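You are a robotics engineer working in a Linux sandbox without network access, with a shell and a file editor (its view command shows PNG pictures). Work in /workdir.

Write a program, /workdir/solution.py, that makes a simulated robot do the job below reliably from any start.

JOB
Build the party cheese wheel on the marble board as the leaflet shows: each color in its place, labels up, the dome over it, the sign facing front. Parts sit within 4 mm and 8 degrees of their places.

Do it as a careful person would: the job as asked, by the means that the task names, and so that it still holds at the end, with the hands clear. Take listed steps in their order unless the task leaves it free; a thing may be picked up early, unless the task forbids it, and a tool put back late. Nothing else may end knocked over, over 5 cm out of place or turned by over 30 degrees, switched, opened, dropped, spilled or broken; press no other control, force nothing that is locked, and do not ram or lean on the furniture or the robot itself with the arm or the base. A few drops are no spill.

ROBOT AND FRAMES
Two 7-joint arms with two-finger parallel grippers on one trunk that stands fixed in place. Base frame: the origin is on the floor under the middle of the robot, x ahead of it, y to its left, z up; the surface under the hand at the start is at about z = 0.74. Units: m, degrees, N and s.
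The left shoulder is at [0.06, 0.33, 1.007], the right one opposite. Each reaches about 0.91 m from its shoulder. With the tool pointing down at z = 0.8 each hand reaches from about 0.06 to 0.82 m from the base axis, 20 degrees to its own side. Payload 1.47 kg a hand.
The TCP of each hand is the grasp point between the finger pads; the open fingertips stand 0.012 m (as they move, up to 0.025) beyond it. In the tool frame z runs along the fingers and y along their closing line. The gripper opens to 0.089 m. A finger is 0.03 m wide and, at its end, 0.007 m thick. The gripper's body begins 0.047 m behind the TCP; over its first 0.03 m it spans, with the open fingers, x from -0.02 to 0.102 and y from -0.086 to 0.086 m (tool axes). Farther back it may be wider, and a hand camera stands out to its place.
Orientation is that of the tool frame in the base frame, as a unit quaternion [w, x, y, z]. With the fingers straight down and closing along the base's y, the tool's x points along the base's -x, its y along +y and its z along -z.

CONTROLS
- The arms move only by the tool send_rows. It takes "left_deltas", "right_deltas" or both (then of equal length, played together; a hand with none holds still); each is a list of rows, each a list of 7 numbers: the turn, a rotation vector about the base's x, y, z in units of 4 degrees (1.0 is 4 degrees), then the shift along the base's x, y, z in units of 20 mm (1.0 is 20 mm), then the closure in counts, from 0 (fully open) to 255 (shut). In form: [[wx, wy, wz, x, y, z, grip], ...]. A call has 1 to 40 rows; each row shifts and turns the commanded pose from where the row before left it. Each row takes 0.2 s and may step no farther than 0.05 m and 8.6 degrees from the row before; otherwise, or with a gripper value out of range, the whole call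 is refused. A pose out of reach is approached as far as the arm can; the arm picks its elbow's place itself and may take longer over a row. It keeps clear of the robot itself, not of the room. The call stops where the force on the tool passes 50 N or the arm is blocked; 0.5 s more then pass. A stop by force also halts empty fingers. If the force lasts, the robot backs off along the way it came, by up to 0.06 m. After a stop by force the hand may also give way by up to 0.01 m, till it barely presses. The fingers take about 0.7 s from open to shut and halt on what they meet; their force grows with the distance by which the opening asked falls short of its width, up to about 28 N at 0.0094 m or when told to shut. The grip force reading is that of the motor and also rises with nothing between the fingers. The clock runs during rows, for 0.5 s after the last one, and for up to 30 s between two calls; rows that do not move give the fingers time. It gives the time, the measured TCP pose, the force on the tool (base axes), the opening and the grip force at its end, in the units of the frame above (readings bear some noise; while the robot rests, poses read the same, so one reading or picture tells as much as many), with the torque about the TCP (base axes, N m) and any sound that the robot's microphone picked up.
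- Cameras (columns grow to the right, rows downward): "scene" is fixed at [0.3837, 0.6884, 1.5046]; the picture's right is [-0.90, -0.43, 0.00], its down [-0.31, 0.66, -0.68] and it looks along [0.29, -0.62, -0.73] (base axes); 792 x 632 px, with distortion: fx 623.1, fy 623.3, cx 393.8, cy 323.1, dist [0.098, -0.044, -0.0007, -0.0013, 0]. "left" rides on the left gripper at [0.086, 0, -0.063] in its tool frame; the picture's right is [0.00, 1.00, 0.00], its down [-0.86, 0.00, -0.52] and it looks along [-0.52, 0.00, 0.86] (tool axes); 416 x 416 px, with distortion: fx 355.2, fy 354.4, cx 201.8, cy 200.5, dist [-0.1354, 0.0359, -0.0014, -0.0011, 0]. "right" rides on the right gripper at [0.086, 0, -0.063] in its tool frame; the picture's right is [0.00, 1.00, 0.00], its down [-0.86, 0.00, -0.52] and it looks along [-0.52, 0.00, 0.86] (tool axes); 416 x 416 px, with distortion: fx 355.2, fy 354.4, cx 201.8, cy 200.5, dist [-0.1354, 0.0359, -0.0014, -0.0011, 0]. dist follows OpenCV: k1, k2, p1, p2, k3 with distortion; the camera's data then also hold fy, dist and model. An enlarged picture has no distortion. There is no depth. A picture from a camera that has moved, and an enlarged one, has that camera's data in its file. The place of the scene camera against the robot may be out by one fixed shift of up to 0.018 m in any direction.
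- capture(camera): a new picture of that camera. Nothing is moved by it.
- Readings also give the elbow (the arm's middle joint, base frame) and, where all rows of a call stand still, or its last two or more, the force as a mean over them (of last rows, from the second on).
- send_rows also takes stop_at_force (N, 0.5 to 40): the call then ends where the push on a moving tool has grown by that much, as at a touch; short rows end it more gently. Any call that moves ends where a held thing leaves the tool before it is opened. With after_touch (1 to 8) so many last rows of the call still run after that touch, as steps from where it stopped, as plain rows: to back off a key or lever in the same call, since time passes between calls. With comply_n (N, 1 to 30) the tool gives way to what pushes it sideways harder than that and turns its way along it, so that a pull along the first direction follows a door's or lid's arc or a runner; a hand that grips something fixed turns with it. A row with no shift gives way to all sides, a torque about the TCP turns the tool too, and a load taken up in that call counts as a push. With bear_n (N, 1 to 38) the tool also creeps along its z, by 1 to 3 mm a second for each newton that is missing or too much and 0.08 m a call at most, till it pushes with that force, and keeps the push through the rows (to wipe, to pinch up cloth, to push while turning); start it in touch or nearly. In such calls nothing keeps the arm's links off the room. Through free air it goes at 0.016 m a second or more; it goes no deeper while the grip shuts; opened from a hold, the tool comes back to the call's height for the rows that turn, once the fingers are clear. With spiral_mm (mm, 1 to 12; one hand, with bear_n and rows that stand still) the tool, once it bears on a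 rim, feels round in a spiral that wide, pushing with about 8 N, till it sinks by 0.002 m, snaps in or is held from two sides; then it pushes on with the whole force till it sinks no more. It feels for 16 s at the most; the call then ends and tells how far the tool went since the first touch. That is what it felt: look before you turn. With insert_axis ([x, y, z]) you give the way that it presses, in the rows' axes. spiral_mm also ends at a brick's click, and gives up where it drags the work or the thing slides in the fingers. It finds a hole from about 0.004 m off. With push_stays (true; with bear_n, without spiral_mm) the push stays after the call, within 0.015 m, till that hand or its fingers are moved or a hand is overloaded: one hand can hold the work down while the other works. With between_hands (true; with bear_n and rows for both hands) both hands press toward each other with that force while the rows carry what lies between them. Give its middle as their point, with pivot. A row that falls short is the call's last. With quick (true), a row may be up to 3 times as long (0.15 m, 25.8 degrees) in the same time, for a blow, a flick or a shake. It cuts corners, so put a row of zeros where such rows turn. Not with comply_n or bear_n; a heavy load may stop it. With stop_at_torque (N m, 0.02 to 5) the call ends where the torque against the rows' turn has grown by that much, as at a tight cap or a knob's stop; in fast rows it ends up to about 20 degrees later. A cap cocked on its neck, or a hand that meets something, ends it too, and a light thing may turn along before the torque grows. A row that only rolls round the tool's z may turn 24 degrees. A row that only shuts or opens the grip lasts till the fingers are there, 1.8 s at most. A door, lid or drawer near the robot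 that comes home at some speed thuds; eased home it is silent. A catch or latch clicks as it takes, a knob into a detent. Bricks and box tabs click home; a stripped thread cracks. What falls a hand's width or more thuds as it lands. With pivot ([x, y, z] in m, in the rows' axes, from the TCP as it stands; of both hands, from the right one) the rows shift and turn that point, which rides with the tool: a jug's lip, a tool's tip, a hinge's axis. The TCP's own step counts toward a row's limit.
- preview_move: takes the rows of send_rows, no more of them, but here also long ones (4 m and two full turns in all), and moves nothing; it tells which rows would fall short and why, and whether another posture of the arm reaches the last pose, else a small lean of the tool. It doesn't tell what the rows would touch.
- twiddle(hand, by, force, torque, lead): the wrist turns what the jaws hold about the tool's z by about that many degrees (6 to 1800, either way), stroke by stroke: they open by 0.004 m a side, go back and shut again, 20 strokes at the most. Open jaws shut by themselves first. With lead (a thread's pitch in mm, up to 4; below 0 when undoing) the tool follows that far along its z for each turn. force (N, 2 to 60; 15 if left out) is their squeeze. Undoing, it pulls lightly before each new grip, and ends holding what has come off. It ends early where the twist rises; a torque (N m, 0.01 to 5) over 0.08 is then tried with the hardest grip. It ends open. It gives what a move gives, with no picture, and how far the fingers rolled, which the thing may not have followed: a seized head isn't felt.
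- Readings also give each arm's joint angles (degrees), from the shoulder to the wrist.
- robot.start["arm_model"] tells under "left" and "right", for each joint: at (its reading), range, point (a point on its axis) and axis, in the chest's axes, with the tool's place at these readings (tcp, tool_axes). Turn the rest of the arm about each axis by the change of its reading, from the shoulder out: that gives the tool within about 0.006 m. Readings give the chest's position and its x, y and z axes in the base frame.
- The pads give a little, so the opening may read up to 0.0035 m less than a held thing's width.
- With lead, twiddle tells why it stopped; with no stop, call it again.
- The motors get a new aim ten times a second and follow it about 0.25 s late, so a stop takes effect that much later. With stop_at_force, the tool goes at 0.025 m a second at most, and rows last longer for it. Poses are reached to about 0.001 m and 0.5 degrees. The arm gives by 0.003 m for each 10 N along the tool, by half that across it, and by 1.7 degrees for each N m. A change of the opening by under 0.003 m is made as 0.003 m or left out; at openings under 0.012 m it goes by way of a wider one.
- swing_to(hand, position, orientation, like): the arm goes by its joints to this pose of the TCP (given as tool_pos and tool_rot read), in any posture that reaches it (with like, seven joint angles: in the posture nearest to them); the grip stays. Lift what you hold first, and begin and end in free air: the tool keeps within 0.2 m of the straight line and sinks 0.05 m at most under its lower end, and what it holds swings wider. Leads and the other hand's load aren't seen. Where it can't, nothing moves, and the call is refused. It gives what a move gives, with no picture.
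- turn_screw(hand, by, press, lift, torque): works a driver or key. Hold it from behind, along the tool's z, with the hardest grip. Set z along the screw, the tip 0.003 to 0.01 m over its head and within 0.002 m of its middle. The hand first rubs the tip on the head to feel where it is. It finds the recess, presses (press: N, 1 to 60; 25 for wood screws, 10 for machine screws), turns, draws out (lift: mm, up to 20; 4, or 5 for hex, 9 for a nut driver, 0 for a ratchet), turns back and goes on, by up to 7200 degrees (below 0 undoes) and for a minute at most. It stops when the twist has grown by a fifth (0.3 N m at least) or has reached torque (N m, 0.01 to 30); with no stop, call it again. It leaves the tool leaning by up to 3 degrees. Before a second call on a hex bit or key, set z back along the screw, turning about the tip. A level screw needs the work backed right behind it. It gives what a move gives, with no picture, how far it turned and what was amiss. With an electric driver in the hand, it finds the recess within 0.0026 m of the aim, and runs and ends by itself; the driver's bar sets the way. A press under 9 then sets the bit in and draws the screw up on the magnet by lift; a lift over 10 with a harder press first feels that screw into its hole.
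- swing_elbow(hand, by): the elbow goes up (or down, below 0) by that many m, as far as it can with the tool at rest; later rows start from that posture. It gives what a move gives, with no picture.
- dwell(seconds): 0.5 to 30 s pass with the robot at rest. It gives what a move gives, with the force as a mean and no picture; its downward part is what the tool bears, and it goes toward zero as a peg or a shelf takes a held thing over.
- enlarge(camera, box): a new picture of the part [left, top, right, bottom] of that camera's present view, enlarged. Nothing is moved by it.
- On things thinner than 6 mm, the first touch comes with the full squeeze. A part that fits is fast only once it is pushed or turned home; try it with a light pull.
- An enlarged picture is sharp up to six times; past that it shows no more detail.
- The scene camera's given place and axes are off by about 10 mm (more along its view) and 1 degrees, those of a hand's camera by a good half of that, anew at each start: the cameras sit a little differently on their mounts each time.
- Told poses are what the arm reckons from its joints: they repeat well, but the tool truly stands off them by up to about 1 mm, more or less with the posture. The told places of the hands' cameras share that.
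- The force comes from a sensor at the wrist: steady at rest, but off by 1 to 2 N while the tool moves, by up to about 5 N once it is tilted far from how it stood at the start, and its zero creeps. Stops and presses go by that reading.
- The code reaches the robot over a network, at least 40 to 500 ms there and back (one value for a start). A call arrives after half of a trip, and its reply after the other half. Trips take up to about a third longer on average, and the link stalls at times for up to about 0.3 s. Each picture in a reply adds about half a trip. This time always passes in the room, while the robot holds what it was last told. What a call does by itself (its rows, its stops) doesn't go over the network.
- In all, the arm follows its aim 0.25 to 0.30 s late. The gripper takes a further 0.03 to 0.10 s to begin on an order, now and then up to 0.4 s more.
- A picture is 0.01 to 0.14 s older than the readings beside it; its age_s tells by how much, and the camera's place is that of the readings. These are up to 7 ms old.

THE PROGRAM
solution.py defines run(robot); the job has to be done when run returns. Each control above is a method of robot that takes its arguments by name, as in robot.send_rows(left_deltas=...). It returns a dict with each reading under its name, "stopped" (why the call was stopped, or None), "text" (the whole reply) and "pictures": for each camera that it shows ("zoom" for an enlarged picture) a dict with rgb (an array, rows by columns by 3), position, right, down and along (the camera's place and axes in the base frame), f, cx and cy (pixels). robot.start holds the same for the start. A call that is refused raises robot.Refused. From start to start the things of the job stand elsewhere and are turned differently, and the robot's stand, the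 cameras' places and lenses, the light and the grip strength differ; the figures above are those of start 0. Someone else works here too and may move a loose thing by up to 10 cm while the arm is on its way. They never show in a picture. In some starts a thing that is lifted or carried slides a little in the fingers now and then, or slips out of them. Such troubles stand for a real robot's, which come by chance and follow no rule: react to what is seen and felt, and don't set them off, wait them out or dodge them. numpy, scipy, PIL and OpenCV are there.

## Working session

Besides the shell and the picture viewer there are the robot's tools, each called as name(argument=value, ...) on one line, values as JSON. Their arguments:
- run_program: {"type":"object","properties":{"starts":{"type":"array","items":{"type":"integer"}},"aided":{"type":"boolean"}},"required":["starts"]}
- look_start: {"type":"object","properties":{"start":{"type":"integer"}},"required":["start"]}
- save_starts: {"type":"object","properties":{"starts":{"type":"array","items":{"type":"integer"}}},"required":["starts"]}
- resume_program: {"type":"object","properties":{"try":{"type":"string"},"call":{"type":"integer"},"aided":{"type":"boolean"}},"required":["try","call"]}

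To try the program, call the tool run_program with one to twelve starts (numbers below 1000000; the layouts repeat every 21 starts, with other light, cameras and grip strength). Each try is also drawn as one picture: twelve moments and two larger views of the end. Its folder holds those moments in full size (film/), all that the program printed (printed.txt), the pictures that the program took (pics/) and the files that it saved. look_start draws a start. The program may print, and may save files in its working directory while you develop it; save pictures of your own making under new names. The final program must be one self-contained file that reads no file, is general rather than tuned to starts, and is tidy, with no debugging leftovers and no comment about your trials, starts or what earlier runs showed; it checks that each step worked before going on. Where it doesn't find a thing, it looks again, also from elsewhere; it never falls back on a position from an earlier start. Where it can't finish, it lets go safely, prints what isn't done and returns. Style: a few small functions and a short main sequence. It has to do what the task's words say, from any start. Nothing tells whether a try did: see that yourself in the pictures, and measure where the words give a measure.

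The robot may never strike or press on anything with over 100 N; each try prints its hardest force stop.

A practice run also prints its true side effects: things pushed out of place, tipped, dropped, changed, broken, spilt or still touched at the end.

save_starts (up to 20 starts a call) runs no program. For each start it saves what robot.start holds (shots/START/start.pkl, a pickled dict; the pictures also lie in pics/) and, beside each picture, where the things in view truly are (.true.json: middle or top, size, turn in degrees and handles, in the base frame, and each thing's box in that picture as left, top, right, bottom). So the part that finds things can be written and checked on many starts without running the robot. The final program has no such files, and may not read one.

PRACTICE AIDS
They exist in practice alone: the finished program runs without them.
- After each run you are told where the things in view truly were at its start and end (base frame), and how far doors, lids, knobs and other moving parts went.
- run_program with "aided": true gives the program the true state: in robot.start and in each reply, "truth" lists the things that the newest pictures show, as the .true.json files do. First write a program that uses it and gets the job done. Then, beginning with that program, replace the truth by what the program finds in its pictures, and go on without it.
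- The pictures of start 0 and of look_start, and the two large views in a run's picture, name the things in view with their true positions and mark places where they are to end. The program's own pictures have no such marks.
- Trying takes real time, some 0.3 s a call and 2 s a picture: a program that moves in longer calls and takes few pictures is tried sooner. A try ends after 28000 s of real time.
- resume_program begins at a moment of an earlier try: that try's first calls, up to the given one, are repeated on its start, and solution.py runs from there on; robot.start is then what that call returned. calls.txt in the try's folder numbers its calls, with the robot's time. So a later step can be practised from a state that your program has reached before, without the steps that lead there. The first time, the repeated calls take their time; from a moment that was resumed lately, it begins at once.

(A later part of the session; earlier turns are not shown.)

```bash
cd /workdir && sed -n 830,1230p solution.py
```

```text
    pose = frame(turn=unit(axis) * np.degrees(np.arccos(-unit(np.array(down, float))[2])))
    return moved(pose, UP * (TABLE - apply(pose, shape.corners)[:, 2].min()))


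RESTS = {shape: [lying(shape, down) for down in downs] for shape, downs in {
    WEDGE: [(0, 0, -1), (-0.383, 0.924, 0), (-0.383, -0.924, 0), (1, 0, 0), (-1, 0, 0)],
    JAR: [(0, 0, -1), (1, 0, 0)], DOME: [(0, 0, -1), (0.13, 0, -0.99)], BLOCK: [(0, 0, -1)],
    POST: [(0, 0, -1), (1, 0, 0), (0, 0.997, -0.08)], SIGN: [(1, 0, 0), (-1, 0, 0)]}.items()}


def seats(bench, name):
    """The poses in which a part is in its place."""
    board = bench.get("board").pose
    if name in CHEESES:
        return [board @ level(yaw=CHEESES[name][0]) @ level(WEDGE_RADIUS, 0, 0.02)]
    if name == "jar":
        return [board @ level(z=0.02, yaw=180)]
    if name == "dome":
        return [board @ level(z=0.02, yaw=yaw) for yaw in range(0, 360, 15)]
    if name == "post":
        return [board @ level(SOCKET, 0, 0.024, yaw) for yaw in (0, 180)]
    post = bench.get("post").pose if in_place(bench, "post") else seats(bench, "post")[0]
    return [post @ SIGN_IN_POST @ level(yaw=0 if post[:3, 0] @ board[:3, 0] > 0 else 180)]


def in_place(bench, name):
    thing = bench.get(name)
    if not thing or name == "sign" and not in_place(bench, "post"):
        return False
    return any(distance < 0.0035 and angle < 7.6 for distance, angle in (gap(thing.pose, seat) for seat in seats(bench, name)))


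def out_of_place(bench, names):
    return [name for name in names if not in_place(bench, name)]


def seated(bench):
    return [bench.get(name) for name in PARTS if in_place(bench, name)]


def shift_board(bench, pose):
    """Give the board a new pose. The parts that sit on it go along."""
    board = bench.get("board")
    for thing in seated(bench):
        thing.pose = pose @ inv(board.pose) @ thing.pose
    board.pose, board.checked = pose, True


def sight_board(view, poses, reach):
    """The board's score and pose in the picture of a camera that may be well off its told place."""
    sight = unit(view.eye - poses[0][:3, 3])
    _, pose = search(view, BOARD, [moved(pose, depth * sight) for depth in (0, -0.012, 0.012) for pose in poses], reach, ANY_WAY)
    fits = [fit([view], BOARD, fit([view], BOARD, moved(pose, depth * sight), ANY_WAY, window), ANY_WAY, 0.002)
            for depth, window in ((0, 0.004), (0, 0.012), (-0.01, 0.012), (0.01, 0.012))]
    return best_of([view], BOARD, fits)


def find_board(bench, arm):
    for x, y in ((0.62, -0.04), (0.55, 0.1), (0.55, -0.2), (0.45, 0)):
        view = bench.overlook(arm, x, y)
        for pixel, _ in itertools.islice(blobs(view), 4):
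            score, pose = sight_board(view, spun(BOARD, level(z=TABLE), view.ground(pixel[None], TABLE + 0.02)[0], 36), 0.045)
            if score > 0.65:
                return level(*pose[:2, 3], TABLE, heading(pose))
    raise GiveUp("the board was not found")


def find_leaflet(bench, arm):
    """The leaflet stands behind the board."""
    behind = [bench.get("board").pose @ level(0.215, 0, 0, yaw) for yaw in range(-12, 13, 3)]
    for distance in (0.55, 0.62, 0.48):
        if bench.face(arm, apply(behind[4], LEAFLET.middle * [0.6, 0, 0.6]), distance, slants=range(32, 60, 8)):
            score, pose = search(arm.picture(), LEAFLET, behind, 0.06)
            if score > 0.5:
                bench.things.append(Thing("leaflet", LEAFLET, pose))
                return
    raise GiveUp("the leaflet was not found")


def calibrate(bench, arm):
    """Find how the camera sits on the hand, from views of the board from several sides; tell whether they agree."""
    board, marks, sightings = bench.get("board"), BOARD.skin[::5], []
    for how in CALIBRATION_VIEWS:
        if bench.face(arm, board.middle, **how):
            view = arm.picture(board.middle, 0.18)
            score, pose = sight_board(view, [board.pose @ level(yaw=yaw) for yaw in (0, -2, 2)], 0.036)
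            if score > 0.75:
                sightings.append((view.told, apply(inv(view.pose) @ pose, marks)))

    def misfit(values):
        mount, place, slips = frame(values[:3], values[3:6]), level(*values[6:8], TABLE, values[8]), values[9:].reshape(-1, 6)
        pairs = [(apply(inv(told @ frame(slip[:3] * 0.0004, slip[3:] * 0.05) @ mount) @ place, marks), seen)
                 for (told, seen), slip in zip(sightings, slips)]
        angles = np.array([a[:, :2] / a[:, 2:] - b[:, :2] / b[:, 2:] for a, b in pairs])
        return np.r_[angles.ravel() / 0.002, values[:3] / 0.008, values[3:6] / 0.5, values[9:]]

    if len(sightings) < 4:
        return False
    guess = np.r_[np.zeros(6), board.pose[:2, 3], heading(board.pose), np.zeros(6 * len(sightings))]
    result = least_squares(misfit, guess, x_scale="jac")
    if result.fun.std() > 0.8:
        return False
    arm.mount, board.pose = frame(result.x[:3], result.x[3:6]), level(*result.x[6:8], TABLE, result.x[8])
    return True


def get_ready(bench):
    """Find the board and the leaflet, calibrate both cameras, and make the arms agree on where the board is."""
    left, right = bench.arms
    for arm in bench.arms:
        arm.unfold()
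    board, places = Thing("board", BOARD, find_board(bench, right), checked=True), {}
    bench.things.append(board)
    for arm in (right, left):
        if not calibrate(bench, arm):
            board.pose = find_board(bench, arm)
            if not calibrate(bench, arm):
                raise GiveUp(f"the {arm.hand} camera could not be calibrated")
        places[arm] = board.pose[:3, 3]
    if norm(places[left] - places[right]) < 0.004:
        right.offset = places[left] - places[right]
    find_leaflet(bench, left)


def note_tint(view, wedge):
    """Keep the colour of a wedge's top, in linear light and against the white of its label."""
    top = box(np.linspace(-0.02, 0.003, 10), np.linspace(-1, 1, 9), [0.044])
    top[:, 1] *= 0.0157 + 0.41 * top[:, 0]
    top, label = colours(view, wedge.pose, top), colours(view, wedge.pose, LABEL)
    if len(top) > 50 and len(label) > 60 and unit(view.eye - wedge.middle) @ wedge.pose[:3, 2] > 0.4:
        wedge.tints.append((top[np.argsort(top.sum(1))[6:22]].mean(0) / label[np.argsort(-label.sum(1))[:25]].mean(0)) ** 2.2)


def name_wedges(bench):
    """Give the free names to the unchecked wedges whose colours suit them best. Shade darkens a colour, sheen adds white."""
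    wedges = [thing for thing in bench.things if thing.shape is WEDGE and not thing.checked]
    names = [name for name in CHEESES if not any(thing.checked and thing.name == name for thing in bench.things)]
    shades = np.linspace(0.3, 1.2, 19)[:, None]
    misfits = np.full((len(wedges), len(names)), 0.1)
    for misfit, wedge in zip(misfits, wedges):
        wedge.name = "wedge"
        if wedge.tints and names:
            excess = np.array(wedge.tints)[:, None, None] - shades[..., None] * [CHEESES[name][1] for name in names]
            sheen = excess.mean(3).clip(0)
            misfit[:] = (norm(excess - sheen[..., None], axis=3) + 0.12 * sheen + 0.05 * np.abs(np.log(shades))).min(1).mean(0)
    for row, column in zip(*linear_sum_assignment(misfits)):
        if misfits[row, column] < misfits[row].min() + 0.07:
            wedges[row].name = names[column]


def turn_wedge(view, wedge):
    """A wedge has the same outline either way up; its top is the side with the thin dark strokes of writing."""
    sight = unit(view.eye - wedge.middle) @ wedge.pose[:3, 2]
    poses = [wedge.pose, turned_over(WEDGE, wedge.pose, 0)][::1 if sight > 0 else -1]
    label = apply(poses[0], WRITING)
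    if abs(sight) > 0.25 and view.sees(label).mean() > 0.87:
        shades = view.at(view.rgb, view.project(label)).min(1).reshape(18, 57)
        ink = cv2.morphologyEx(shades, cv2.MORPH_BLACKHAT, np.ones((1, 9))).mean() / view.rgb.mean()
        wedge.pose = poses[int(ink < 0.02 + 0.025 * abs(sight))]


def turn_sign(view, sign):
    """Make the sign's x point away from its written side. The blank line in the writing lies above the middle."""
    sight = unit(view.eye - sign.middle) @ sign.pose[:3, 0]
    face = apply(sign.pose, box([0.0015 * np.sign(sight)], np.linspace(-0.028, 0.028, 40), np.linspace(0.017, 0.041, 13)))
    if abs(sight) > 0.2 and view.sees(face).mean() > 0.95:
        red = view.at(view.rgb, view.project(face))[:, 0].reshape(40, 13)
        ink = (red < 0.75 * np.percentile(red, 85, axis=0)).mean(0)
        if (ink.mean() > 0.05) != (sight < 0):
            sign.pose = turned_over(SIGN, sign.pose, 2)
        if ink[-3:].mean() > ink[:3].mean() + 0.1:
            sign.pose = turned_over(SIGN, sign.pose, 0)


def turn_lying_jar(view, jar):
    """The lid is lighter than the foot."""
    lid, foot = (colours(view, jar.pose, np.vstack([toward(view, jar.pose) * 0.022 + z * UP for z in zs])) for zs in
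                 (np.linspace(0.055, 0.06, 10), np.linspace(0.004, 0.009, 10)))
    if len(lid) and len(foot) and np.ptp(np.median(foot, axis=0)) > np.ptp(np.median(lid, axis=0)):
        jar.pose = turned_over(JAR, jar.pose, 0)


def toward(view, pose):
    """The direction to the camera, in a thing's own x and y."""
    return unit(apply(inv(pose), view.eye) * [1, 1, 0])


def turn_the_right_way(view, thing):
    """Choose, among the poses that give a thing the same outline, the one that its colours show."""
    if thing.shape is WEDGE:
        turn_wedge(view, thing)
        note_tint(view, thing)
    elif thing.shape is SIGN:
        turn_sign(view, thing)
    elif thing.shape is JAR and abs(thing.pose[2, 2]) < 0.5:
        turn_lying_jar(view, thing)


def turn_jar_by_its_label(views, jar):
    """Make the upright jar's x point to the middle of its label, which is lighter than its lid, if its side is in sight."""
    angles, outward = np.arange(-180, 180, 2), arc(1, 0, steps=180)[:-1]
    lid = min(np.median(colours(view, jar.pose, arc(0.012, 0.064))[:, 1]) for view in views)
    votes = np.zeros(len(angles))
    for view in views:
        middle = fit([view], JAR, jar.pose, ON_TABLE)[:3, 3]
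        band = middle + 0.0222 * outward + np.linspace(0.029, 0.043, 8)[:, None, None] * UP
        facing = (unit((view.eye - band[0]) * [1, 1, 0]) * outward).sum(1)
        shade = np.percentile(view.at(view.rgb, view.project(band))[..., 1], 80, axis=0)
        votes += (facing - 0.3).clip(0) * view.sees(band[0]) * view.sees(band[-1]) * (shade / lid - 1.15).clip(-0.3, 0.3)
    match = np.clip(JAR_LABEL / 2 - np.abs(wrap(angles[:, None] - angles)), -4, 4) @ np.tanh(votes / 0.03)
    if np.mean(votes != 0) > 0.3:
        jar.pose = level(*jar.pose[:3, 3], angles[match.argmax()])


def inspect(bench, thing, hints=()):
    """Look at a thing from several sides, to see just how it lies. The hints are further poses to try."""
    shape = thing.shape
    views = [bench.screened(view, thing) for view in bench.look_round(thing.middle, shape.radius + 0.02)]
    guesses = [thing.pose, *hints]
    if not thing.upright:
        guesses += [sight_resting(view, shape, rest, thing.middle)[1] for view in views[:2] for rest in RESTS[shape]]
    if shape is JAR:
        guesses += [turned_over(JAR, guess, 0) for guess in guesses]
    score, pose = best_of(views, shape, [fit(views, shape, guess, ON_TABLE) for guess in guesses])
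    guesses += [fit(views, shape, guess, WIDE, 0.008) for guess in guesses]
    tilted_score, tilted = best_of(views, shape, [fit(views, shape, guess, ANY_WAY) for guess in guesses])
    if max(score, tilted_score) < 0.52:
        lose(bench, thing)
    thing.pose = tilted if tilted_score > score + 0.05 else pose
    for view in views:
        turn_the_right_way(view, thing)
    if shape is JAR and thing.upright:
        turn_jar_by_its_label(views, thing)


def lacking(bench):
    names = {thing.name for thing in bench.things}
    return [name for name in PARTS if name not in names]


def is_known(bench, view, pixel):
    """Whether the pixel shows the fingers or a known thing."""
    point = view.ground(pixel[None], TABLE + 0.001)
    fingers, tool = view.screens[0]
    bodies = [(fingers.opaque, tool)] + [(thing.shape.bulk, thing.pose) for thing in bench.things]
    return any(hidden(apply(inv(pose), point), apply(inv(pose), view.eye), solids, 0.004)[0] for solids, pose in bodies)


def sight_resting(view, shape, rest, point):
    """The score and pose of a shape that rests in a given way, in line with a point."""
    middle = view.ground(view.project(point)[None], apply(rest, shape.middle)[2])[0]
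    poses = spun(shape, rest, middle, 1 if shape in (JAR, DOME) and abs(rest[2, 2]) > 0.999 else 24)
    return search(view, shape, poses, min(0.012 + 0.4 * shape.radius, 0.045), on_table=True)


def identify(view, point, fallen):
    """The shape that best explains what a picture shows in line with a point: score, pose and shape."""
    ways = [(shape, rest) for shape, rests in RESTS.items() for rest in (rests if fallen else rests[:shape is not SIGN])]
    return max(((*sight_resting(view, shape, rest, point), shape) for shape, rest in ways), key=lambda found: found[0])


def take_in(bench, views, shape, pose):
    """Add a thing that has been found, unless it is a part that is known to be elsewhere."""
    name = {WEDGE: "wedge", BLOCK: "block"}.get(shape) or next(name for name in PARTS if PARTS[name] is shape)
    if name in PARTS and bench.get(name):
        return
    thing = Thing(name, shape, pose)
    bench.forget(bench.get("block") if shape is BLOCK else None)
    bench.things.append(thing)
    for view in views:
        turn_the_right_way(view, thing)
    name_wedges(bench)


def look_in_holder(bench, name, pose):
    """Add a part if it is seen at a pose in which something would hold it."""
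    shape, middle = PARTS[name], apply(pose, PARTS[name].middle)
    arm = bench.nearest_arm(middle)
    if bench.face(arm, middle, 0.25, slants=(32, 24, 40, 16, 48)):
        view = bench.screened(arm.picture(middle, shape.radius + 0.02))
        score, pose = refit(view, shape, pose, SEATED)
        if score > 0.62:
            take_in(bench, [view], shape, pose)


def scan(bench, x, y, fallen=True):
    """Look down on a place, and closer at whatever is new there: at things that stand, or also at fallen ones."""
    arm = bench.nearest_arm((x, y))
    view = bench.overlook(arm, x, y)
    for pixel, thickness in itertools.islice(blobs(view), 80):
        if thickness > 0.008 and (np.abs(pixel - view.size / 2) < 0.45 * view.size).all() and not is_known(bench, view, pixel):
            point = view.ground(pixel[None], TABLE + 0.03)[0]
            score, pose, shape = identify(view, point, fallen)
            if score > 0.4:
                close = bench.screened(arm.picture(apply(pose, shape.middle), max(0.09, shape.radius + 0.025)))
                score, pose, shape = identify(close, apply(pose, shape.middle), fallen)
                if score > 0.6:
                    take_in(bench, [close], shape, pose)
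    for thing in bench.things:
        if thing.shape is WEDGE and not thing.checked and rate(bench.screened(view, thing), WEDGE, thing.pose)[0] > 0.5:
            note_tint(view, thing)
    name_wedges(bench)
    block = bench.get("block")
    if block and not bench.get("sign") and norm(block.middle[:2] - [x, y]) < 0.25:
        look_in_holder(bench, "sign", block.pose @ SIGN_IN_BLOCK)


def survey(bench):
    """Look over the whole table, and from further places for what is still lacking."""
    for count, (x, y) in enumerate(LOOKOUTS):
        if count < 6 or lacking(bench):
            scan(bench, x, y + bench.get("board").pose[1, 3], fallen=False)


def sight_among_things(bench, views, shape):
    """The score and pose of a shape that lies any way up: on the table or the board, or on top of the parts."""
    pixels = box(*[np.linspace(0.06, 0.94, 48)] * 2, [0])[:, :2] * views[0].size
    if shape is POST:
        pixels = pixels[views[0].at(views[0].rgb, pixels).max(1) < 0.9 * views[0].rgb.mean()]
    poses = []
    for floor in (TABLE, TABLE + 0.05):
        spots = views[0].ground(pixels, floor + 0.035)
        borne = (floor == TABLE) | (bench.distance(spots - 0.04 * UP) < shape.radius / 2)
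        spots = spots[borne & (bench.distance(spots, bench.get("board")) > 0)]
        poses += sight_any_way(views, shape, spots, floor) if len(spots) else []
    poses = [pose for pose in poses if bench.distance(apply(pose, shape.middle[None]))[0] > -0.003 or shape is DOME]
    return best_of(views, shape, poses) if poses else (0, None)


def rummage(bench, shape, x, y):
    """Add a thing of this shape if it lies near a place, any way up and on whatever is there."""
    arm, point, radius = bench.nearest_arm((x, y)), np.array([x, y, TABLE + 0.035]), 0.08 + shape.radius
    bench.overlook(arm, x, y)
    views = [bench.screened(view) for view in (arm.picture(point, radius), *bench.look_round(point, radius))]
    score, pose = sight_among_things(bench, views, shape)
    if score > 0.6 and len(views) > 2:
        take_in(bench, views, shape, pose)


def look_for(bench, name):
    """Look for a lost part, beginning where it was last seen, and make sure of it from several sides."""
    board, seat = bench.get("board"), seats(bench, name)[0]
    near = bench.last_seen.get(name, board.middle)[:2]
    places = sorted(((x, y + board.pose[1, 3]) for x, y in LOOKOUTS), key=lambda place: norm(place - near))
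    looks = [(look_in_holder, name, seat)] if norm(near - seat[:2, 3]) < 0.03 else []
    looks += [(scan, *near), (rummage, PARTS[name], *near), *((scan, *place) for place in places[:6])]
    looks += [(rummage, PARTS[name], *board.middle[:2]), *((scan, *place) for place in places[6:])]
    for look, *where in looks:
        with contextlib.suppress(Trouble):
            look(bench, *where)
            if bench.get(name):
                return inspect(bench, bench.get(name))
    raise GiveUp(f"the {name} was not found")


def lose(bench, thing):
    block = bench.get("block")
    bench.forget(thing, block if block and thing.shape is SIGN and norm(block.middle - thing.middle) < 0.05 else None)
    raise Trouble("it is no longer where it was")


def refit(view, shape, pose, slack):
    """The score and pose of a shape that is known to be near a pose. An upright sign may lean in its slot."""
    if shape is SIGN and pose[2, 2] > 0.95:
        return search(view, SIGN, [pose @ frame(turn=(0, lean, 0)) for lean in (0, -3, 3)], 0.006, IN_SLOT, axes=pose)
    middle = apply(pose, shape.middle)
    score, found = search(view, shape, [level(*middle, yaw) @ moved(pose, -middle) for yaw in (0, -12, 12)], 0.012, slack)
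    round_thing = shape in (JAR, DOME) and pose[2, 2] > 0.95
    return score, found @ level(yaw=round_thing * (heading(pose) - heading(found)))


def locate(bench, arm, thing, slack=ON_TABLE, margin=-1.0):
    """Measure a thing anew if it is in the hand's sight, and return the picture. It has moved if that fits better by the margin."""
    view = bench.screened(arm.picture(thing.middle, thing.shape.radius + 0.02), thing)
    if len(view.outline(thing.shape, thing.pose)[0]) < 12:
        return view
    score, pose = refit(view, thing.shape, thing.pose, slack)
    if score < 0.45:
        lose(bench, thing)
    if score > rate(view, thing.shape, thing.pose)[0] + margin:
        thing.pose = pose
    return view


# ---------------------------------------------------------------- choosing a grip

SPARE = 0.012
HOVER = 0.055


def pinches(shape, headings, width, heights, axes=np.eye(4), asides=(0,), leans=range(-180, 180, 15), cost=0.0):
    """Grips on a line of contact that runs up the given axes: the tool's pose in the shape's frame, the width and a cost."""
    tip, hand = fingertip(width), Gripper.at(width + SPARE).shape
    contact = apply(axes, box([0], [0], np.linspace(*heights, 40)))
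    anchors = np.linspace(heights[0] + 0.004, heights[1] - 0.004, round(np.ptp(heights) / 0.008) + 1)
    for lean, z, aside in itertools.product(leans, anchors, asides):
        tilted = DOWN @ frame(turn=(0, lean, 0)) @ level(aside, 0, 0.006 - tip)
        poses = [axes @ level(0, 0, z, yaw) @ tilted for yaw in headings]
        x, _, along = apply(inv(poses[0]), contact).T
        covered = np.ptp(heights) * ((np.abs(x) < 0.0135) & (along < tip - 0.001) & (along > tip - 0.035)).mean()
        if covered > 0.007 and hand.distance(poses[0], shape.skin).min() > 0.003:
```

```bash
cd /workdir && sed -n 1230,1620p solution.py
```

```text
        if covered > 0.007 and hand.distance(poses[0], shape.skin).min() > 0.003:
            yield from ((pose, width, cost + 0.6 * max(0.02 / covered - 1, 0) + 0.2 * (aside / 0.009) ** 2) for pose in poses)


@functools.cache
def grips_for(shape):
    """The grips on a shape. Those off its middle keep the fingertips off the table when it lies on its side."""
    asides, slants = (0, -0.0045, 0.0045, -0.009, 0.009), [lean for lean in range(-150, 151, 15) if abs(lean) >= 30]
    if shape is WEDGE:
        grips = [*pinches(WEDGE, (90, -90), 0.052, (0.002, 0.042), asides=asides),
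                 *pinches(WEDGE, (0, 180), 0.044, (-0.008, 0.016), frame((0, 0, 0.022), (0, 90, 0)) @ level(yaw=90), cost=1.0)]
        for side in (1, -1):
            grips += pinches(WEDGE, (22.5 * side, 180 + 22.5 * side), 0.053, (0.002, 0.042), level(0.0105, -0.0043 * side),
                             leans=range(-45, 46, 15), cost=1.5)
            grips += pinches(WEDGE, (90, -90), 0.052, (0.01, 0.034), level(y=0.004 * side), asides[-2:], slants, cost=3.0)
    elif shape is JAR:
        grips = pinches(JAR, range(0, 360, 15), 0.044, (0.002, 0.0625))
    elif shape is DOME:
        grips = pinches(DOME, range(0, 360, 15), 0.03, (0.092, 0.107), leans=range(-30, 46, 15))
    elif shape is POST:
        grips = [*pinches(POST, (0, 180), 0.032, (0.1, 0.1155)), *pinches(POST, (90, -90), 0.012, (0.085, 0.1155), cost=1.0)]
        for side in (1, -1):
            grips += pinches(POST, (0, 180), 0.032, (0.1, 0.1155), level(0.002 * side), asides, slants, cost=2.0)
            grips += pinches(POST, (0, 180), 0.016, (0.002, 0.09), level(0.002 * side), asides[:3], slants[2:7] + slants[-7:-2], cost=6.0)
    else:
        grips = [*pinches(SIGN, (0, 180), 0.07, (0, 0.058)), *pinches(SIGN, (90, -90), 0.003, (0, 0.058), cost=2.0)]
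        for side in (1, -1):
            grips += pinches(SIGN, (0, 180), 0.07, (0.014, 0.044), level(0.006 * side), (0, -0.009, 0.009),
                             [lean for lean in slants if abs(lean) != 90], cost=3.0)
    return tuple(np.array(column) for column in zip(*grips))


def reach_costs(bench, shape, pose):
    """What each grip on a shape at this pose costs each arm, heeding the table but no other thing."""
    grips, widths, costs = grips_for(shape)
    tools = pose @ grips
    lowest = tools[:, 2, 3].copy()
    for width in np.unique(widths):
        lowest[widths == width] += (tools[widths == width, 2, :3] @ Gripper.at(width).shape.corners.T).min(1)
    lean = np.degrees(np.arcsin(tools[:, 2, 0].clip(-1, 1)))
    costs = np.where((lowest > TABLE + 0.0005) & (lean > -50), costs / 2 + ((lean - 15) / 40) ** 2, np.inf)
    for mishap in bench.mishaps:
        costs += 3 * (norm(tools[:, :3, 3] - mishap[:3, 3], axis=1) < 0.015) * (np.einsum("nij,ij->n", tools[:, :3, :3], mishap[:3, :3]) > 2.95)
    return np.concatenate([costs + np.maximum(strain(arm.hand, tools), strain(arm.hand, backed_off(tools, HOVER)))
                           for arm in bench.arms])


def hand_room(bench, thing, tool, width):
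    """The least room round the hand as it grips or lets go of a thing at a tool pose, and as it comes or leaves."""
    room = np.inf
    for height, opening in ((0, width), (0, width + SPARE), (0.02, width + SPARE), (HOVER, width + SPARE)):
        if room > 0.0006:
            room = min(room, bench.clearance(backed_off(tool, height), opening, thing))
    return room


def early_release(bench, thing, tool, width):
    """How far above a tool pose the fingers have to stop, so as not to touch the neighbours."""
    if hand_room(bench, thing, moved(tool, 0.007 * UP), width) <= 0.0006:
        return np.inf
    return next(height for height in np.linspace(0, 0.007, 8) if hand_room(bench, thing, moved(tool, height * UP), width) > 0.0006)


def crowding(bench, thing, tool, width, seating=False):
    """The cost of other things being near to the hand at a tool pose. A wedge may be left to slide the last bit into its pocket."""
    room = hand_room(bench, thing, tool, width)
    if room > 0.0006:
        return max(0.0, 1 - room / 0.008) ** 2
    return 1 + (early_release(bench, thing, tool, width) / 0.004) ** 2 if seating and thing.shape is WEDGE else np.inf


def free_spots(bench, thing):
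    """Places on the table with room to put a thing down: near to it, between the arms and before each."""
    spots = box(np.arange(0.4, 0.75, 0.02), np.arange(-0.4, 0.41, 0.02), [TABLE + 0.02])
    room = np.minimum(bench.distance(spots, thing), bench.distance(spots - 0.015 * UP, thing))
    worth = np.minimum(room - thing.shape.radius, 0.04) * 6
    return [spots[np.argmax(worth - norm(spots[:, :2] - near, axis=1))] for near in (thing.middle[:2], (0.45, 0), (0.5, 0.22), (0.5, -0.22))]


def stopovers(bench, thing, rests):
    return [pose for spot in free_spots(bench, thing) for rest in rests for pose in spun(thing.shape, rest, spot, 12)]


def cheapest(costs, goals):
    """The cheapest chain of moves from pose 0 to one of the goals, as (from, to, column), and its cost."""
    ahead = np.where(np.isin(np.arange(len(costs)), goals), 0.0, np.inf)
    moves = {}
    for _ in range(3 if len(costs) > len(goals) + 1 else 1):
        arrivals = costs + ahead[:, None]
        totals = costs + arrivals.min(0) + 4
        for start in np.flatnonzero(totals.min(1) < ahead):
            column = totals[start].argmin()
            ahead[start], moves[start] = totals[start, column], (start, arrivals[:, column].argmin(), column)
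    chain = [moves[0]] if 0 in moves else []
    while chain and chain[-1][1] in moves:
        chain.append(moves[chain[-1][1]])
    return chain, ahead[0]


def plan(bench, thing, goals):
    """The first move toward one of the goals, by way of the table if need be: arm, grip, width and where to."""
    grips, widths, _ = grips_for(thing.shape)
    stops = stopovers(bench, thing, RESTS[thing.shape][:1 if thing.upright else 4])
    for poses, limit in (([thing.pose, *goals], 10), ([thing.pose, *goals, *stops], np.inf)):
        costs, checked = np.array([reach_costs(bench, thing.shape, pose) for pose in poses]), set()
        while True:
            chain, total = cheapest(costs, range(1, len(goals) + 1))
            if not total < limit:
                break
            unchecked = {(at, column % len(grips)) for *ends, column in chain for at in ends} - checked
            if not unchecked:
                arm, index = divmod(chain[0][2], len(grips))
                return bench.arms[arm], grips[index], widths[index], poses[chain[0][1]]
            for at, index in unchecked:
                costs[at, index::len(grips)] += crowding(bench, thing, poses[at] @ grips[index], widths[index], 0 < at <= len(goals))
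            checked |= unchecked
    raise NoGrip("no grip takes it there")


# ---------------------------------------------------------------- handling

# How far below a part's width the fingers are told to close.
SQUEEZE = 0.014
# How deep each part goes into its seat, and where to feel for the seat when the part stands on its rim.
SINK = {WEDGE: 0.012, JAR: 0.008, DOME: 0.012, POST: 0.022, SIGN: 0.012}
NUDGES = 0.0007 * np.array([(0, 0, 0), (0, 0, 0), (1, 0, 0), (-1, 0, 0), (0, 1, 0), (0, -1, 0)])


def check_identity(bench, view, thing):
    """Make sure, from near by, that a thing is what it was taken for and lies the way round that it seemed to."""
    name, pose = thing.name, thing.pose
    turn_the_right_way(view, thing)
    name_wedges(bench)
    if thing.name != name or gap(thing.pose, pose)[1] > 90:
        raise Trouble("it looks different from near by")
    thing.checked = True


def close_on(bench, arm, thing, grip, width):
    """Bring the open fingers round a thing, look again, and grip it."""
    arm.feel_to(thing.pose @ grip)
    if gap(arm.pose, thing.pose @ grip)[0] > 0.003:
        raise Trouble("the fingers met something")
    locate(bench, arm, thing)
    tool = moved(thing.pose @ grip, UP * max(0, (arm.pose - thing.pose @ grip)[2, 3]))
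    if gap(arm.pose, tool)[0] > 0.005:
        raise Trouble("it is not between the fingers")
    arm.aim(tool, apply(inv(grip), thing.shape.middle))
    arm.set_opening(width - SQUEEZE)
    if not -0.004 < arm.opening - width < 0.003:
        raise Trouble("the grip did not take")
    arm.load, arm.grip, arm.width, arm.source = thing, inv(thing.pose) @ tool, arm.opening, thing.pose


def pick(bench, arm, thing, grip, width):
    """Look at a thing from above it, grip and lift it, and see how it hangs."""
    arm.set_opening(width + SPARE)
    bench.go(arm, backed_off(thing.pose @ grip, HOVER))
    check_identity(bench, locate(bench, arm, thing), thing)
    above = backed_off(thing.pose @ grip, HOVER)
    try:
        arm.shift_to(above)
        close_on(bench, arm, thing, grip, width)
    except Trouble:
        bench.mishaps.append(thing.pose @ grip)
        arm.set_opening(width + SPARE)
        arm.shift_to(above)
        bench.forget(thing)
        raise
    arm.rise(0.03)
    measure_load(bench, arm)


def measure_load(bench, arm):
    """Measure how the load sits in the fingers, and return the picture. The larger a slide, the clearer it has to show."""
    thing, tool = arm.load, arm.pose
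    expected, pads = tool @ inv(arm.grip), tool @ level(z=0.015)
    view = bench.screened(arm.picture(apply(expected, thing.shape.middle * 0.5), 0.035 + thing.shape.radius), thing)
    # A jar that was taken upright hangs straight, and its lid hides too much of it for a tilt to be measured.
    angles, slack = ([0], HANGING) if thing.shape is JAR and arm.source[2, 2] > 0.95 else (range(-24, 25, 8), IN_HAND)
    slides = [moved(pads @ frame(turn=(0, angle, 0)) @ inv(pads) @ expected, -drop * UP) for angle in angles for drop in (0, 0.005, 0.01)]
    fits = [fit([view], thing.shape, pose, slack, 0.003, tool) for pose in slides]
    choices = [expected, *fits]
    sizes = np.array([len(view.outline(thing.shape, pose)[0]) + 1 for pose in choices])
    scores = np.array([rate(view, thing.shape, pose)[0] for pose in choices]) * np.minimum(sizes / sizes[0], 1)
    doubts = np.array([0] + [0.01 + 10 * distance + 0.003 * angle for distance, angle in (gap(expected, pose) for pose in fits)])
    best = np.argmax(scores - doubts)
    if scores[best] < 0.4 or not arm.holds:
        raise Trouble("it is not seen in the fingers")
    thing.pose, arm.grip = choices[best], inv(choices[best]) @ tool
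    return view


def measure_base(bench, view, base):
    slack = (0.003, 0.003, 0.0002, 1, 1, 2) if base.shape is POST else (0.003, 0.003, 0.0002, 0.01, 0.01, 1)
    score, pose = search(bench.screened(view, base), base.shape, [base.pose], 0.004, slack)
    if score < 0.35:
        base.checked = False
        bench.forget(base if base.shape is POST else None)
        raise Trouble(f"the {base.name} is not where it was")
    if base.shape is POST:
        base.pose = pose
    else:
        shift_board(bench, level(*pose[:2, 3], TABLE, heading(pose)))


def support(bench, thing, pose):
    """What a thing at this pose stands in, if not on the table."""
    under = pose[None, :3, 3] - 0.005 * UP
    return next((other for other in bench.things if other is not thing and other.shape.distance(other.pose, under)[0] < 0), None)


def clear_above(bench, arm, goal):
    """The lowest tool pose that holds the load clear above a goal."""
    poses = [moved(goal @ arm.grip, height * UP) for height in np.arange(0.02, 0.2, 0.005)]
    return next((pose for pose in poses if bench.is_clear(arm, pose)), poses[-1])


def lower_into(arm, goal, sink, early):
    """Lower the load till it touches, or to where it has to be let go early; tell whether it is in."""
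    def height():
        return (arm.pose @ inv(arm.grip) - goal)[2, 3]

    foot = inv(arm.grip)[:3, 3]
    arm.aim(moved(goal @ arm.grip, height() * UP), foot)
    if arm.lower(height() - sink - 0.004):
        arm.aim(moved(goal @ arm.grip, (sink + 0.004) * UP), foot)
        arm.lower(height() - (early or -0.004))
    if not arm.holds:
        raise Trouble("it slipped from the fingers")
    return height() < max(0.006, early + 0.0015)


def let_go(arm, pose):
    thing, arm.load, arm.grip = arm.load, None, None
    thing.pose = pose
    arm.set_opening(arm.width + SPARE)
    arm.shift_to(backed_off(arm.pose, HOVER))


def put(bench, arm, goal):
    """Carry the load over its goal, look, and set it down; try again while it stands on a rim."""
    thing = arm.load
    base = support(bench, thing, goal)
    pocket = bool(base) and thing.shape is WEDGE
    # The dark post is seen better beside its dark socket than over it.
    aside = goal[:3, 1] * np.sign(goal[1, 1]) * (0.036 if arm.hand == "left" else -0.036) * (bool(base) and thing.shape is POST)
    for nudge in NUDGES:
        bench.go(arm, moved(clear_above(bench, arm, goal), aside))
        view = measure_load(bench, arm)
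        if base:
            offset = inv(base.pose) @ goal
            measure_base(bench, view, base)
            goal = base.pose @ offset
        early = min(early_release(bench, thing, goal @ arm.grip, arm.width), 0.007) * pocket
        if hand_room(bench, thing, moved(goal @ arm.grip, early * UP), arm.width) < -0.0012 or strain(arm.hand, goal @ arm.grip) == np.inf:
            raise Trouble("it has slid too far in the fingers")
        if lower_into(arm, moved(goal, goal[:3, :3] @ nudge), SINK[thing.shape] * bool(base), early):
            let_go(arm, goal)
            locate(bench, arm, thing, SEATED if pocket else ON_TABLE)
            return
        arm.rise(0.015)
    bench.mishaps.append(goal @ arm.grip)
    raise Trouble("it does not go in")


def set_down(bench, arm):
    """Lower what is still held till it touches, let go, and forget where the load is."""
    thing = arm.load
    arm.rest(3)
    if arm.holds:
        arm.lower((arm.pose - arm.source @ arm.grip)[2, 3] + 0.01)
    let_go(arm, arm.pose @ inv(arm.grip))
    bench.forget(thing)


def free_hands(bench):
    """After trouble: take what is still held back to where it stood, if the way allows, and set it down."""
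    for arm in bench.arms:
        if arm.load:
            arm.rest(3)
            with contextlib.suppress(Trouble):
                if arm.holds:
                    bench.go(arm, clear_above(bench, arm, arm.source))
            set_down(bench, arm)


def carry(bench, thing, goals):
    arm, grip, width, goal = plan(bench, thing, goals)
    pick(bench, arm, thing, grip, width)
    put(bench, arm, goal)


def make_room(bench, thing):
    """Take the nearest loose part away from a thing that cannot be gripped."""
    skin, fixed = apply(thing.pose, thing.shape.skin), [thing, *seated(bench)]
    loose = {other: other.shape.distance(other.pose, skin).min() for other in bench.things
             if other.name in PARTS and other.shape is not SIGN and other not in fixed}
    if min(loose.values(), default=1) > 0.07:
        bench.forget(thing)
        raise Trouble("there is no room to grip it")
    other = min(loose, key=loose.get)
    spots = stopovers(bench, other, RESTS[other.shape][:1])
    carry(bench, other, [pose for pose in spots if other.shape.distance(pose, skin).min() > 0.075])


def next_places(bench, thing):
    """Where a part may go next. A wedge on its rind and a sign on its face are first set on an edge, to tip
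    over from there; whatever else has fallen and has a label to be checked is first stood up on the table."""
    if thing.shape is WEDGE and thing.pose[2, 0] < -0.9:
        return stopovers(bench, thing, [lying(WEDGE, (0.26, side, 0)) for side in (0.966, -0.966)])
    if thing.shape is SIGN and thing.pose[2, 0] > 0.8:
        return stopovers(bench, thing, [lying(SIGN, (0.17, 0, end)) for end in (0.985, -0.985)])
    if thing.upright or thing.shape in (POST, SIGN):
        return seats(bench, thing.name)
    return stopovers(bench, thing, RESTS[thing.shape][:1])


def move_on(bench, thing):
    """Make one move toward a part's place, unless a closer look finds it there already."""
    near_seats = [seat for seat in seats(bench, thing.name) if np.all(np.less(gap(thing.pose, seat), (0.02, 30)))]
    if thing.shape is JAR or not thing.upright or near_seats:
        inspect(bench, thing, near_seats)
    if thing.name not in PARTS or in_place(bench, thing.name):
        return
    try:
        carry(bench, thing, next_places(bench, thing))
    except NoGrip:
        make_room(bench, thing)
    if thing.shape is SIGN and in_place(bench, "sign"):
        inspect(bench, thing)


# ---------------------------------------------------------------- the job

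def review(bench, names):
    """Look at these parts again, and forget any that is no longer seen where it was put."""
    board, arm = bench.get("board"), bench.nearest_arm(bench.get("board").middle)
    if bench.face(arm, board.middle + 0.04 * UP, 0.3, slants=range(8, 60, 8)):
        for thing in filter(None, map(bench.get, names)):
            with contextlib.suppress(Trouble):
                locate(bench, arm, thing, margin=0.15)


def advance(bench, name):
    """Take a part one step toward its place, looking for it first if it is lost."""
    free_hands(bench)
    if not bench.get("board").checked:
        shift_board(bench, find_board(bench, bench.arms[1]))
    if not bench.get(name):
        look_for(bench, name)
    elif not in_place(bench, name):
        move_on(bench, bench.get(name))


def build(bench, names):
    """Place these parts in their order, starting over after any trouble, till a last look finds them all in place."""
    steps = collections.Counter()
    while undone := out_of_place(bench, names):
        name = undone[0]
        steps[name] += 1
        if steps[name] > 20:
            raise GiveUp(f"the {name} could not be placed")
        try:
            advance(bench, name)
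            if not out_of_place(bench, names):
                review(bench, names)
        except Trouble as trouble:
            print(f"{name}: {trouble}")


def step_back(bench):
    """Set down what is still held, and draw both hands back from the work."""
    free_hands(bench)
    for arm in bench.arms:
        with contextlib.suppress(Trouble):
            bench.travel(arm, moved(arm.home, (-0.15, 0, 0)))


def run(robot):
    bench = Bench(robot)
    try:
        get_ready(bench)
        survey(bench)
        build(bench, [*CHEESES, "jar"])
        build(bench, ["dome", "post", "sign"])
    except (Trouble, GiveUp, robot.Refused) as trouble:
        print(f"Stopped: {trouble}.")
    step_back(bench)
    undone = out_of_place(bench, PARTS)
    print("Not in place: " + ", ".join(undone) if undone else "The party wheel is built.")
```

```bash
cd /workdir && cat dev/t_jyaw.py; cat dev/harness.py; cat dev/notes.py | head -80; cat dev/build.sh; ls; ls -d tries/* 2>/dev/null | tail -30
```

```text
from logs import *
import sys,re
E=[]
for r in sorted(sum([glob.glob('/workdir/runs/'+g) for g in sys.argv[1:]],[])):
    try: L=pickle.load(open(r+'/log.pkl','rb'))
    except Exception: continue
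    last=None
    for l in open(r+'/notes.txt'):
        m=re.match(r'\[c\d+ p(\d+)\] jar label (\d+) (\S+) <\S+ \S+ (\S+) yaw (\S+)',l)
        if m and float(m[4])<745:
            t=[t for t in L[int(m[1])]['truth'] or [] if 'jar' in t['name']]
            if t: last=(int(m[2]),float(m[3]),wrap(float(m[5])-(t[0]['yaw']-90)))
    fin=[t for e in L for t in e['truth'] or [] if 'jar' in t['name']]
    if last and fin: print(r[14:].ljust(16),'views',last[0],'seen %.2f'%last[1],'label err %.1f'%last[2],'final err',wrap(fin[-1]['yaw']+90)); E.append((last[2],wrap(fin[-1]['yaw']+90)))
E=np.array(E); print(E.mean(0),E.std(0),(E[:,0]+E[:,1]).std())


# ================================================================ DEV HARNESS
import pickle as _pickle, time as _time, traceback as _tb, builtins as _bi, sys as _sys
_LOG = []
_TAG = ['']
_SHORT = []
def print(*a):
    t = ' '.join(str(x) for x in a)
    note('PRINT', t); _SHORT.append(t[:90])
_View_init = View.__init__
def _view_init(self, picture, told, mount, screens):
    _View_init(self, picture, told, mount, screens)
    self.picture = picture
View.__init__ = _view_init
_Bench_init = Bench.__init__
def _bench_init(self, robot):
    global _B
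    _Bench_init(self, robot); _B = self
Bench.__init__ = _bench_init
_Arm_picture = Arm.picture
def _picture(self, target=None, radius=0.0):
    view = _Arm_picture(self, target, radius)
    f = _sys._getframe(1); callers = []
    while f and len(callers) < 3: callers.append(f.f_code.co_name); f = f.f_back
    pic = dict(view.picture); pic['rgb'] = cv2.imencode('.png', pic['rgb'])[1]
    _LOG.append(dict(hand=self.hand, tag=_TAG[0], caller='<'.join(callers), pic=pic, mount=self.mount.copy(), tool=self.pose, opening=self.opening,
                     target=None if target is None else np.array(target), radius=radius, truth=_R.last_truth, call=_R.calls,
                     things=[(t.name, _NAMES.get(t.shape, 'LEAFLET'), t.pose.copy()) for t in _B.things],
                     load=self.load.name if self.load else None, grip=self.grip))
    return view
Arm.picture = _picture
class _Robot:
    def __init__(self, robot):
        self._r = robot; self.start = robot.start; self.Refused = robot.Refused; self.calls = 0; self.last_truth = robot.start.get('truth'); self.states = []; self.seen = {t['name']: t for t in robot.start.get('truth') or []}
    def __getattr__(self, name):
        f = getattr(self._r, name)
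        def call(**k):
            self.calls += 1
            try:
                r = f(**k)
            except self.Refused as e:
                note('REFUSED', name, str(e)[:300]); raise
            if r.get('truth') is not None:
                self.last_truth = r['truth']
                for t in r['truth']:
                    o = self.seen.get(t['name'])
                    held = any(a.load and (a.load.name in t['name'] or a.load.name == 'wedge') for a in _B.arms) and not (t['name'] == 'sign post' and any(a.load and a.load.name == 'sign' for a in _B.arms))
                    if o and not held and (norm(np.subtract(o['centre'], t['centre'])) > 0.0018 or abs(wrap(o['yaw'] - t['yaw'])) > 2.5):
                        note('   truth', t['name'][:8], o['centre'], o['yaw'], '->', t['centre'], t['yaw'], 'tilt', t['tilt'])
                    if not o or norm(np.subtract(o['centre'], t['centre'])) > 0.0018 or abs(wrap(o['yaw'] - t['yaw'])) > 2.5: self.seen[t['name']] = t
            if name != 'enlarge': self.states.append((self.calls, name, k, {a: b for a, b in r.items() if a not in ('pictures', 'text', 'truth')}))
            if r.get('stopped') and 'as much as was asked' not in r['stopped']: note('STOPPED', name, r['stopped'][:300])
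            for l in r.get('text', '').split('\n'):
                if 'sound' in l or 'heard' in l: note('SOUND', l[:200])
            return r
        return call
_run = run
def run(robot):
    global _R
    _R = _Robot(robot)
    t = _time.process_time()
    try:
        _run(_R)
    except Exception:
        note(_tb.format_exc()); _SHORT.append('CRASH ' + _tb.format_exc()[-300:])
    finally:
        _pickle.dump(_LOG, open('log.pkl', 'wb'))
        _pickle.dump(_R.states, open('states.pkl', 'wb'))
        note('calls', _R.calls, 'pictures', len(_LOG), 'cpu', round(_time.process_time() - t))
        open('notes.txt', 'w').write('\n'.join(_NOTES) + '\n')
        _bi.print(' | '.join(_SHORT[-8:]))


# ================================================================ DEV NOTES
_NOTES = []
_NAMES = {WEDGE: 'WEDGE', JAR: 'JAR', DOME: 'DOME', POST: 'POST', SIGN: 'SIGN', BLOCK: 'BLOCK', BOARD: 'BOARD'}
def _fmt(a):
    if isinstance(a, Thing): return a.name
    if isinstance(a, Shape): return _NAMES.get(a, '?')
    if isinstance(a, np.ndarray) and a.shape == (4, 4):
        if a[2, 2] < -0.3 and a[2, 3] > 0: return f"<{a[0,3]*1000:.1f} {a[1,3]*1000:.1f} {a[2,3]*1000:.1f} yaw {heading(a):.1f} lean {np.degrees(np.arcsin(np.clip(a[2,0],-1,1))):.0f}/{np.degrees(np.arcsin(np.clip(a[2,1],-1,1))):.0f}>"
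        return f"<{a[0,3]*1000:.1f} {a[1,3]*1000:.1f} {a[2,3]*1000:.1f} yaw {heading(a):.1f} tilt {np.degrees(np.arccos(np.clip(a[2,2],-1,1))):.1f}>"
    if isinstance(a, np.ndarray): return str(a.round(4).tolist())
    if isinstance(a, float): return f"{a:.4g}"
    return str(a)
def note(*args):
    g = globals()
    line = (f"[c{g['_R'].calls} p{len(g['_LOG'])-1}] " if '_R' in g else '') + ' '.join(_fmt(a) for a in args)
    _NOTES.append(line)
    if '_R' not in g and not g.get('QUIET'): print(line)
#!/bin/bash
# usage: build.sh [extra files]; "final" builds without harness
cd /workdir
if [ "$1" = final ]; then cat src/[0-9]*.py | grep -v '^ *note(' > solution.py; else cat src/[0-9]*.py dev/notes.py "$@" dev/harness.py > solution.py; fi
cat src/[0-9]*.py dev/notes.py > dev/sol.py
python3 -c "import ast;ast.parse(open('solution.py').read())"
dev
pics
runs
shots
solution.py
src
start0
```

```bash
cd /workdir && ls runs | sed 's/_.*//' | sort | uniq -c; ls runs | tail -5; ls runs/*/log.pkl | wc -l; ls runs/*/log.pkl | sed 's#runs/##; s/_.*//' | uniq -c; cd dev; python3 t_jyaw.py '02[2-9]*' 2>&1 | tail -45
```

```text
      1 003
      1 004
      1 005
      1 006
      1 007
      1 008
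      2 009
      1 010
      1 011
      1 012
      2 013
      2 014
      6 015
      2 016
     12 017
      4 018
      6 019
      6 020
      4 021
      6 022
      6 023
     12 024
     12 025
     12 026
     12 027
      1 028
      2 029
     12 030
030_start20053
030_start20054
030_start20055
030_start20056
030_start20057
81
      1 004
      1 005
      1 006
      1 007
      1 008
      2 009
      1 010
      1 011
      1 012
      2 013
      2 014
      6 015
      2 016
     12 017
      4 018
      6 019
      6 020
      4 021
      6 022
      6 023
     12 024
      1 028
      2 029
022_start0       views 4 seen 1.00 label err 1.0 final err -2.0
022_start10      views 4 seen 1.00 label err 0.0 final err 1.0
022_start18      views 4 seen 1.00 label err 0.0 final err 0.0
022_start3       views 3 seen 0.73 label err -1.0 final err 1.0
022_start7       views 4 seen 1.00 label err 0.0 final err 2.0
023_start0       views 4 seen 1.00 label err 1.0 final err -4.0
023_start13      views 4 seen 1.00 label err 0.0 final err 1.0
023_start16      views 3 seen 0.74 label err -177.0 final err 175.0
023_start3       views 3 seen 0.73 label err -1.0 final err 0.0
023_start8       views 4 seen 1.00 label err 0.0 final err 0.0
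024_start22      views 4 seen 1.00 label err -1.0 final err 1.0
024_start23      views 3 seen 0.75 label err 0.0 final err 0.0
024_start25      views 4 seen 1.00 label err 1.0 final err -1.0
024_start27      views 4 seen 1.00 label err 1.0 final err -1.0
024_start28      views 4 seen 1.00 label err 0.0 final err 0.0
024_start30      views 3 seen 0.74 label err 1.0 final err -1.0
024_start31      views 4 seen 1.00 label err 0.0 final err 1.0
024_start32      views 4 seen 1.00 label err 1.0 final err 3.0
024_start33      views 3 seen 0.74 label err -2.0 final err 1.0
024_start35      views 4 seen 1.00 label err -2.0 final err 2.0
024_start36      views 4 seen 1.00 label err 1.0 final err 0.0
024_start38      views 3 seen 0.76 label err 0.0 final err -3.0
028_start20041   views 4 seen 1.00 label err 1.0 final err -2.0
029_start20041   views 4 seen 1.00 label err 1.0 final err -3.0
029_start32      views 4 seen 1.00 label err 1.0 final err -2.0
[-6.96  6.76] [34.72115205 34.38287946] 1.469693845669907
```

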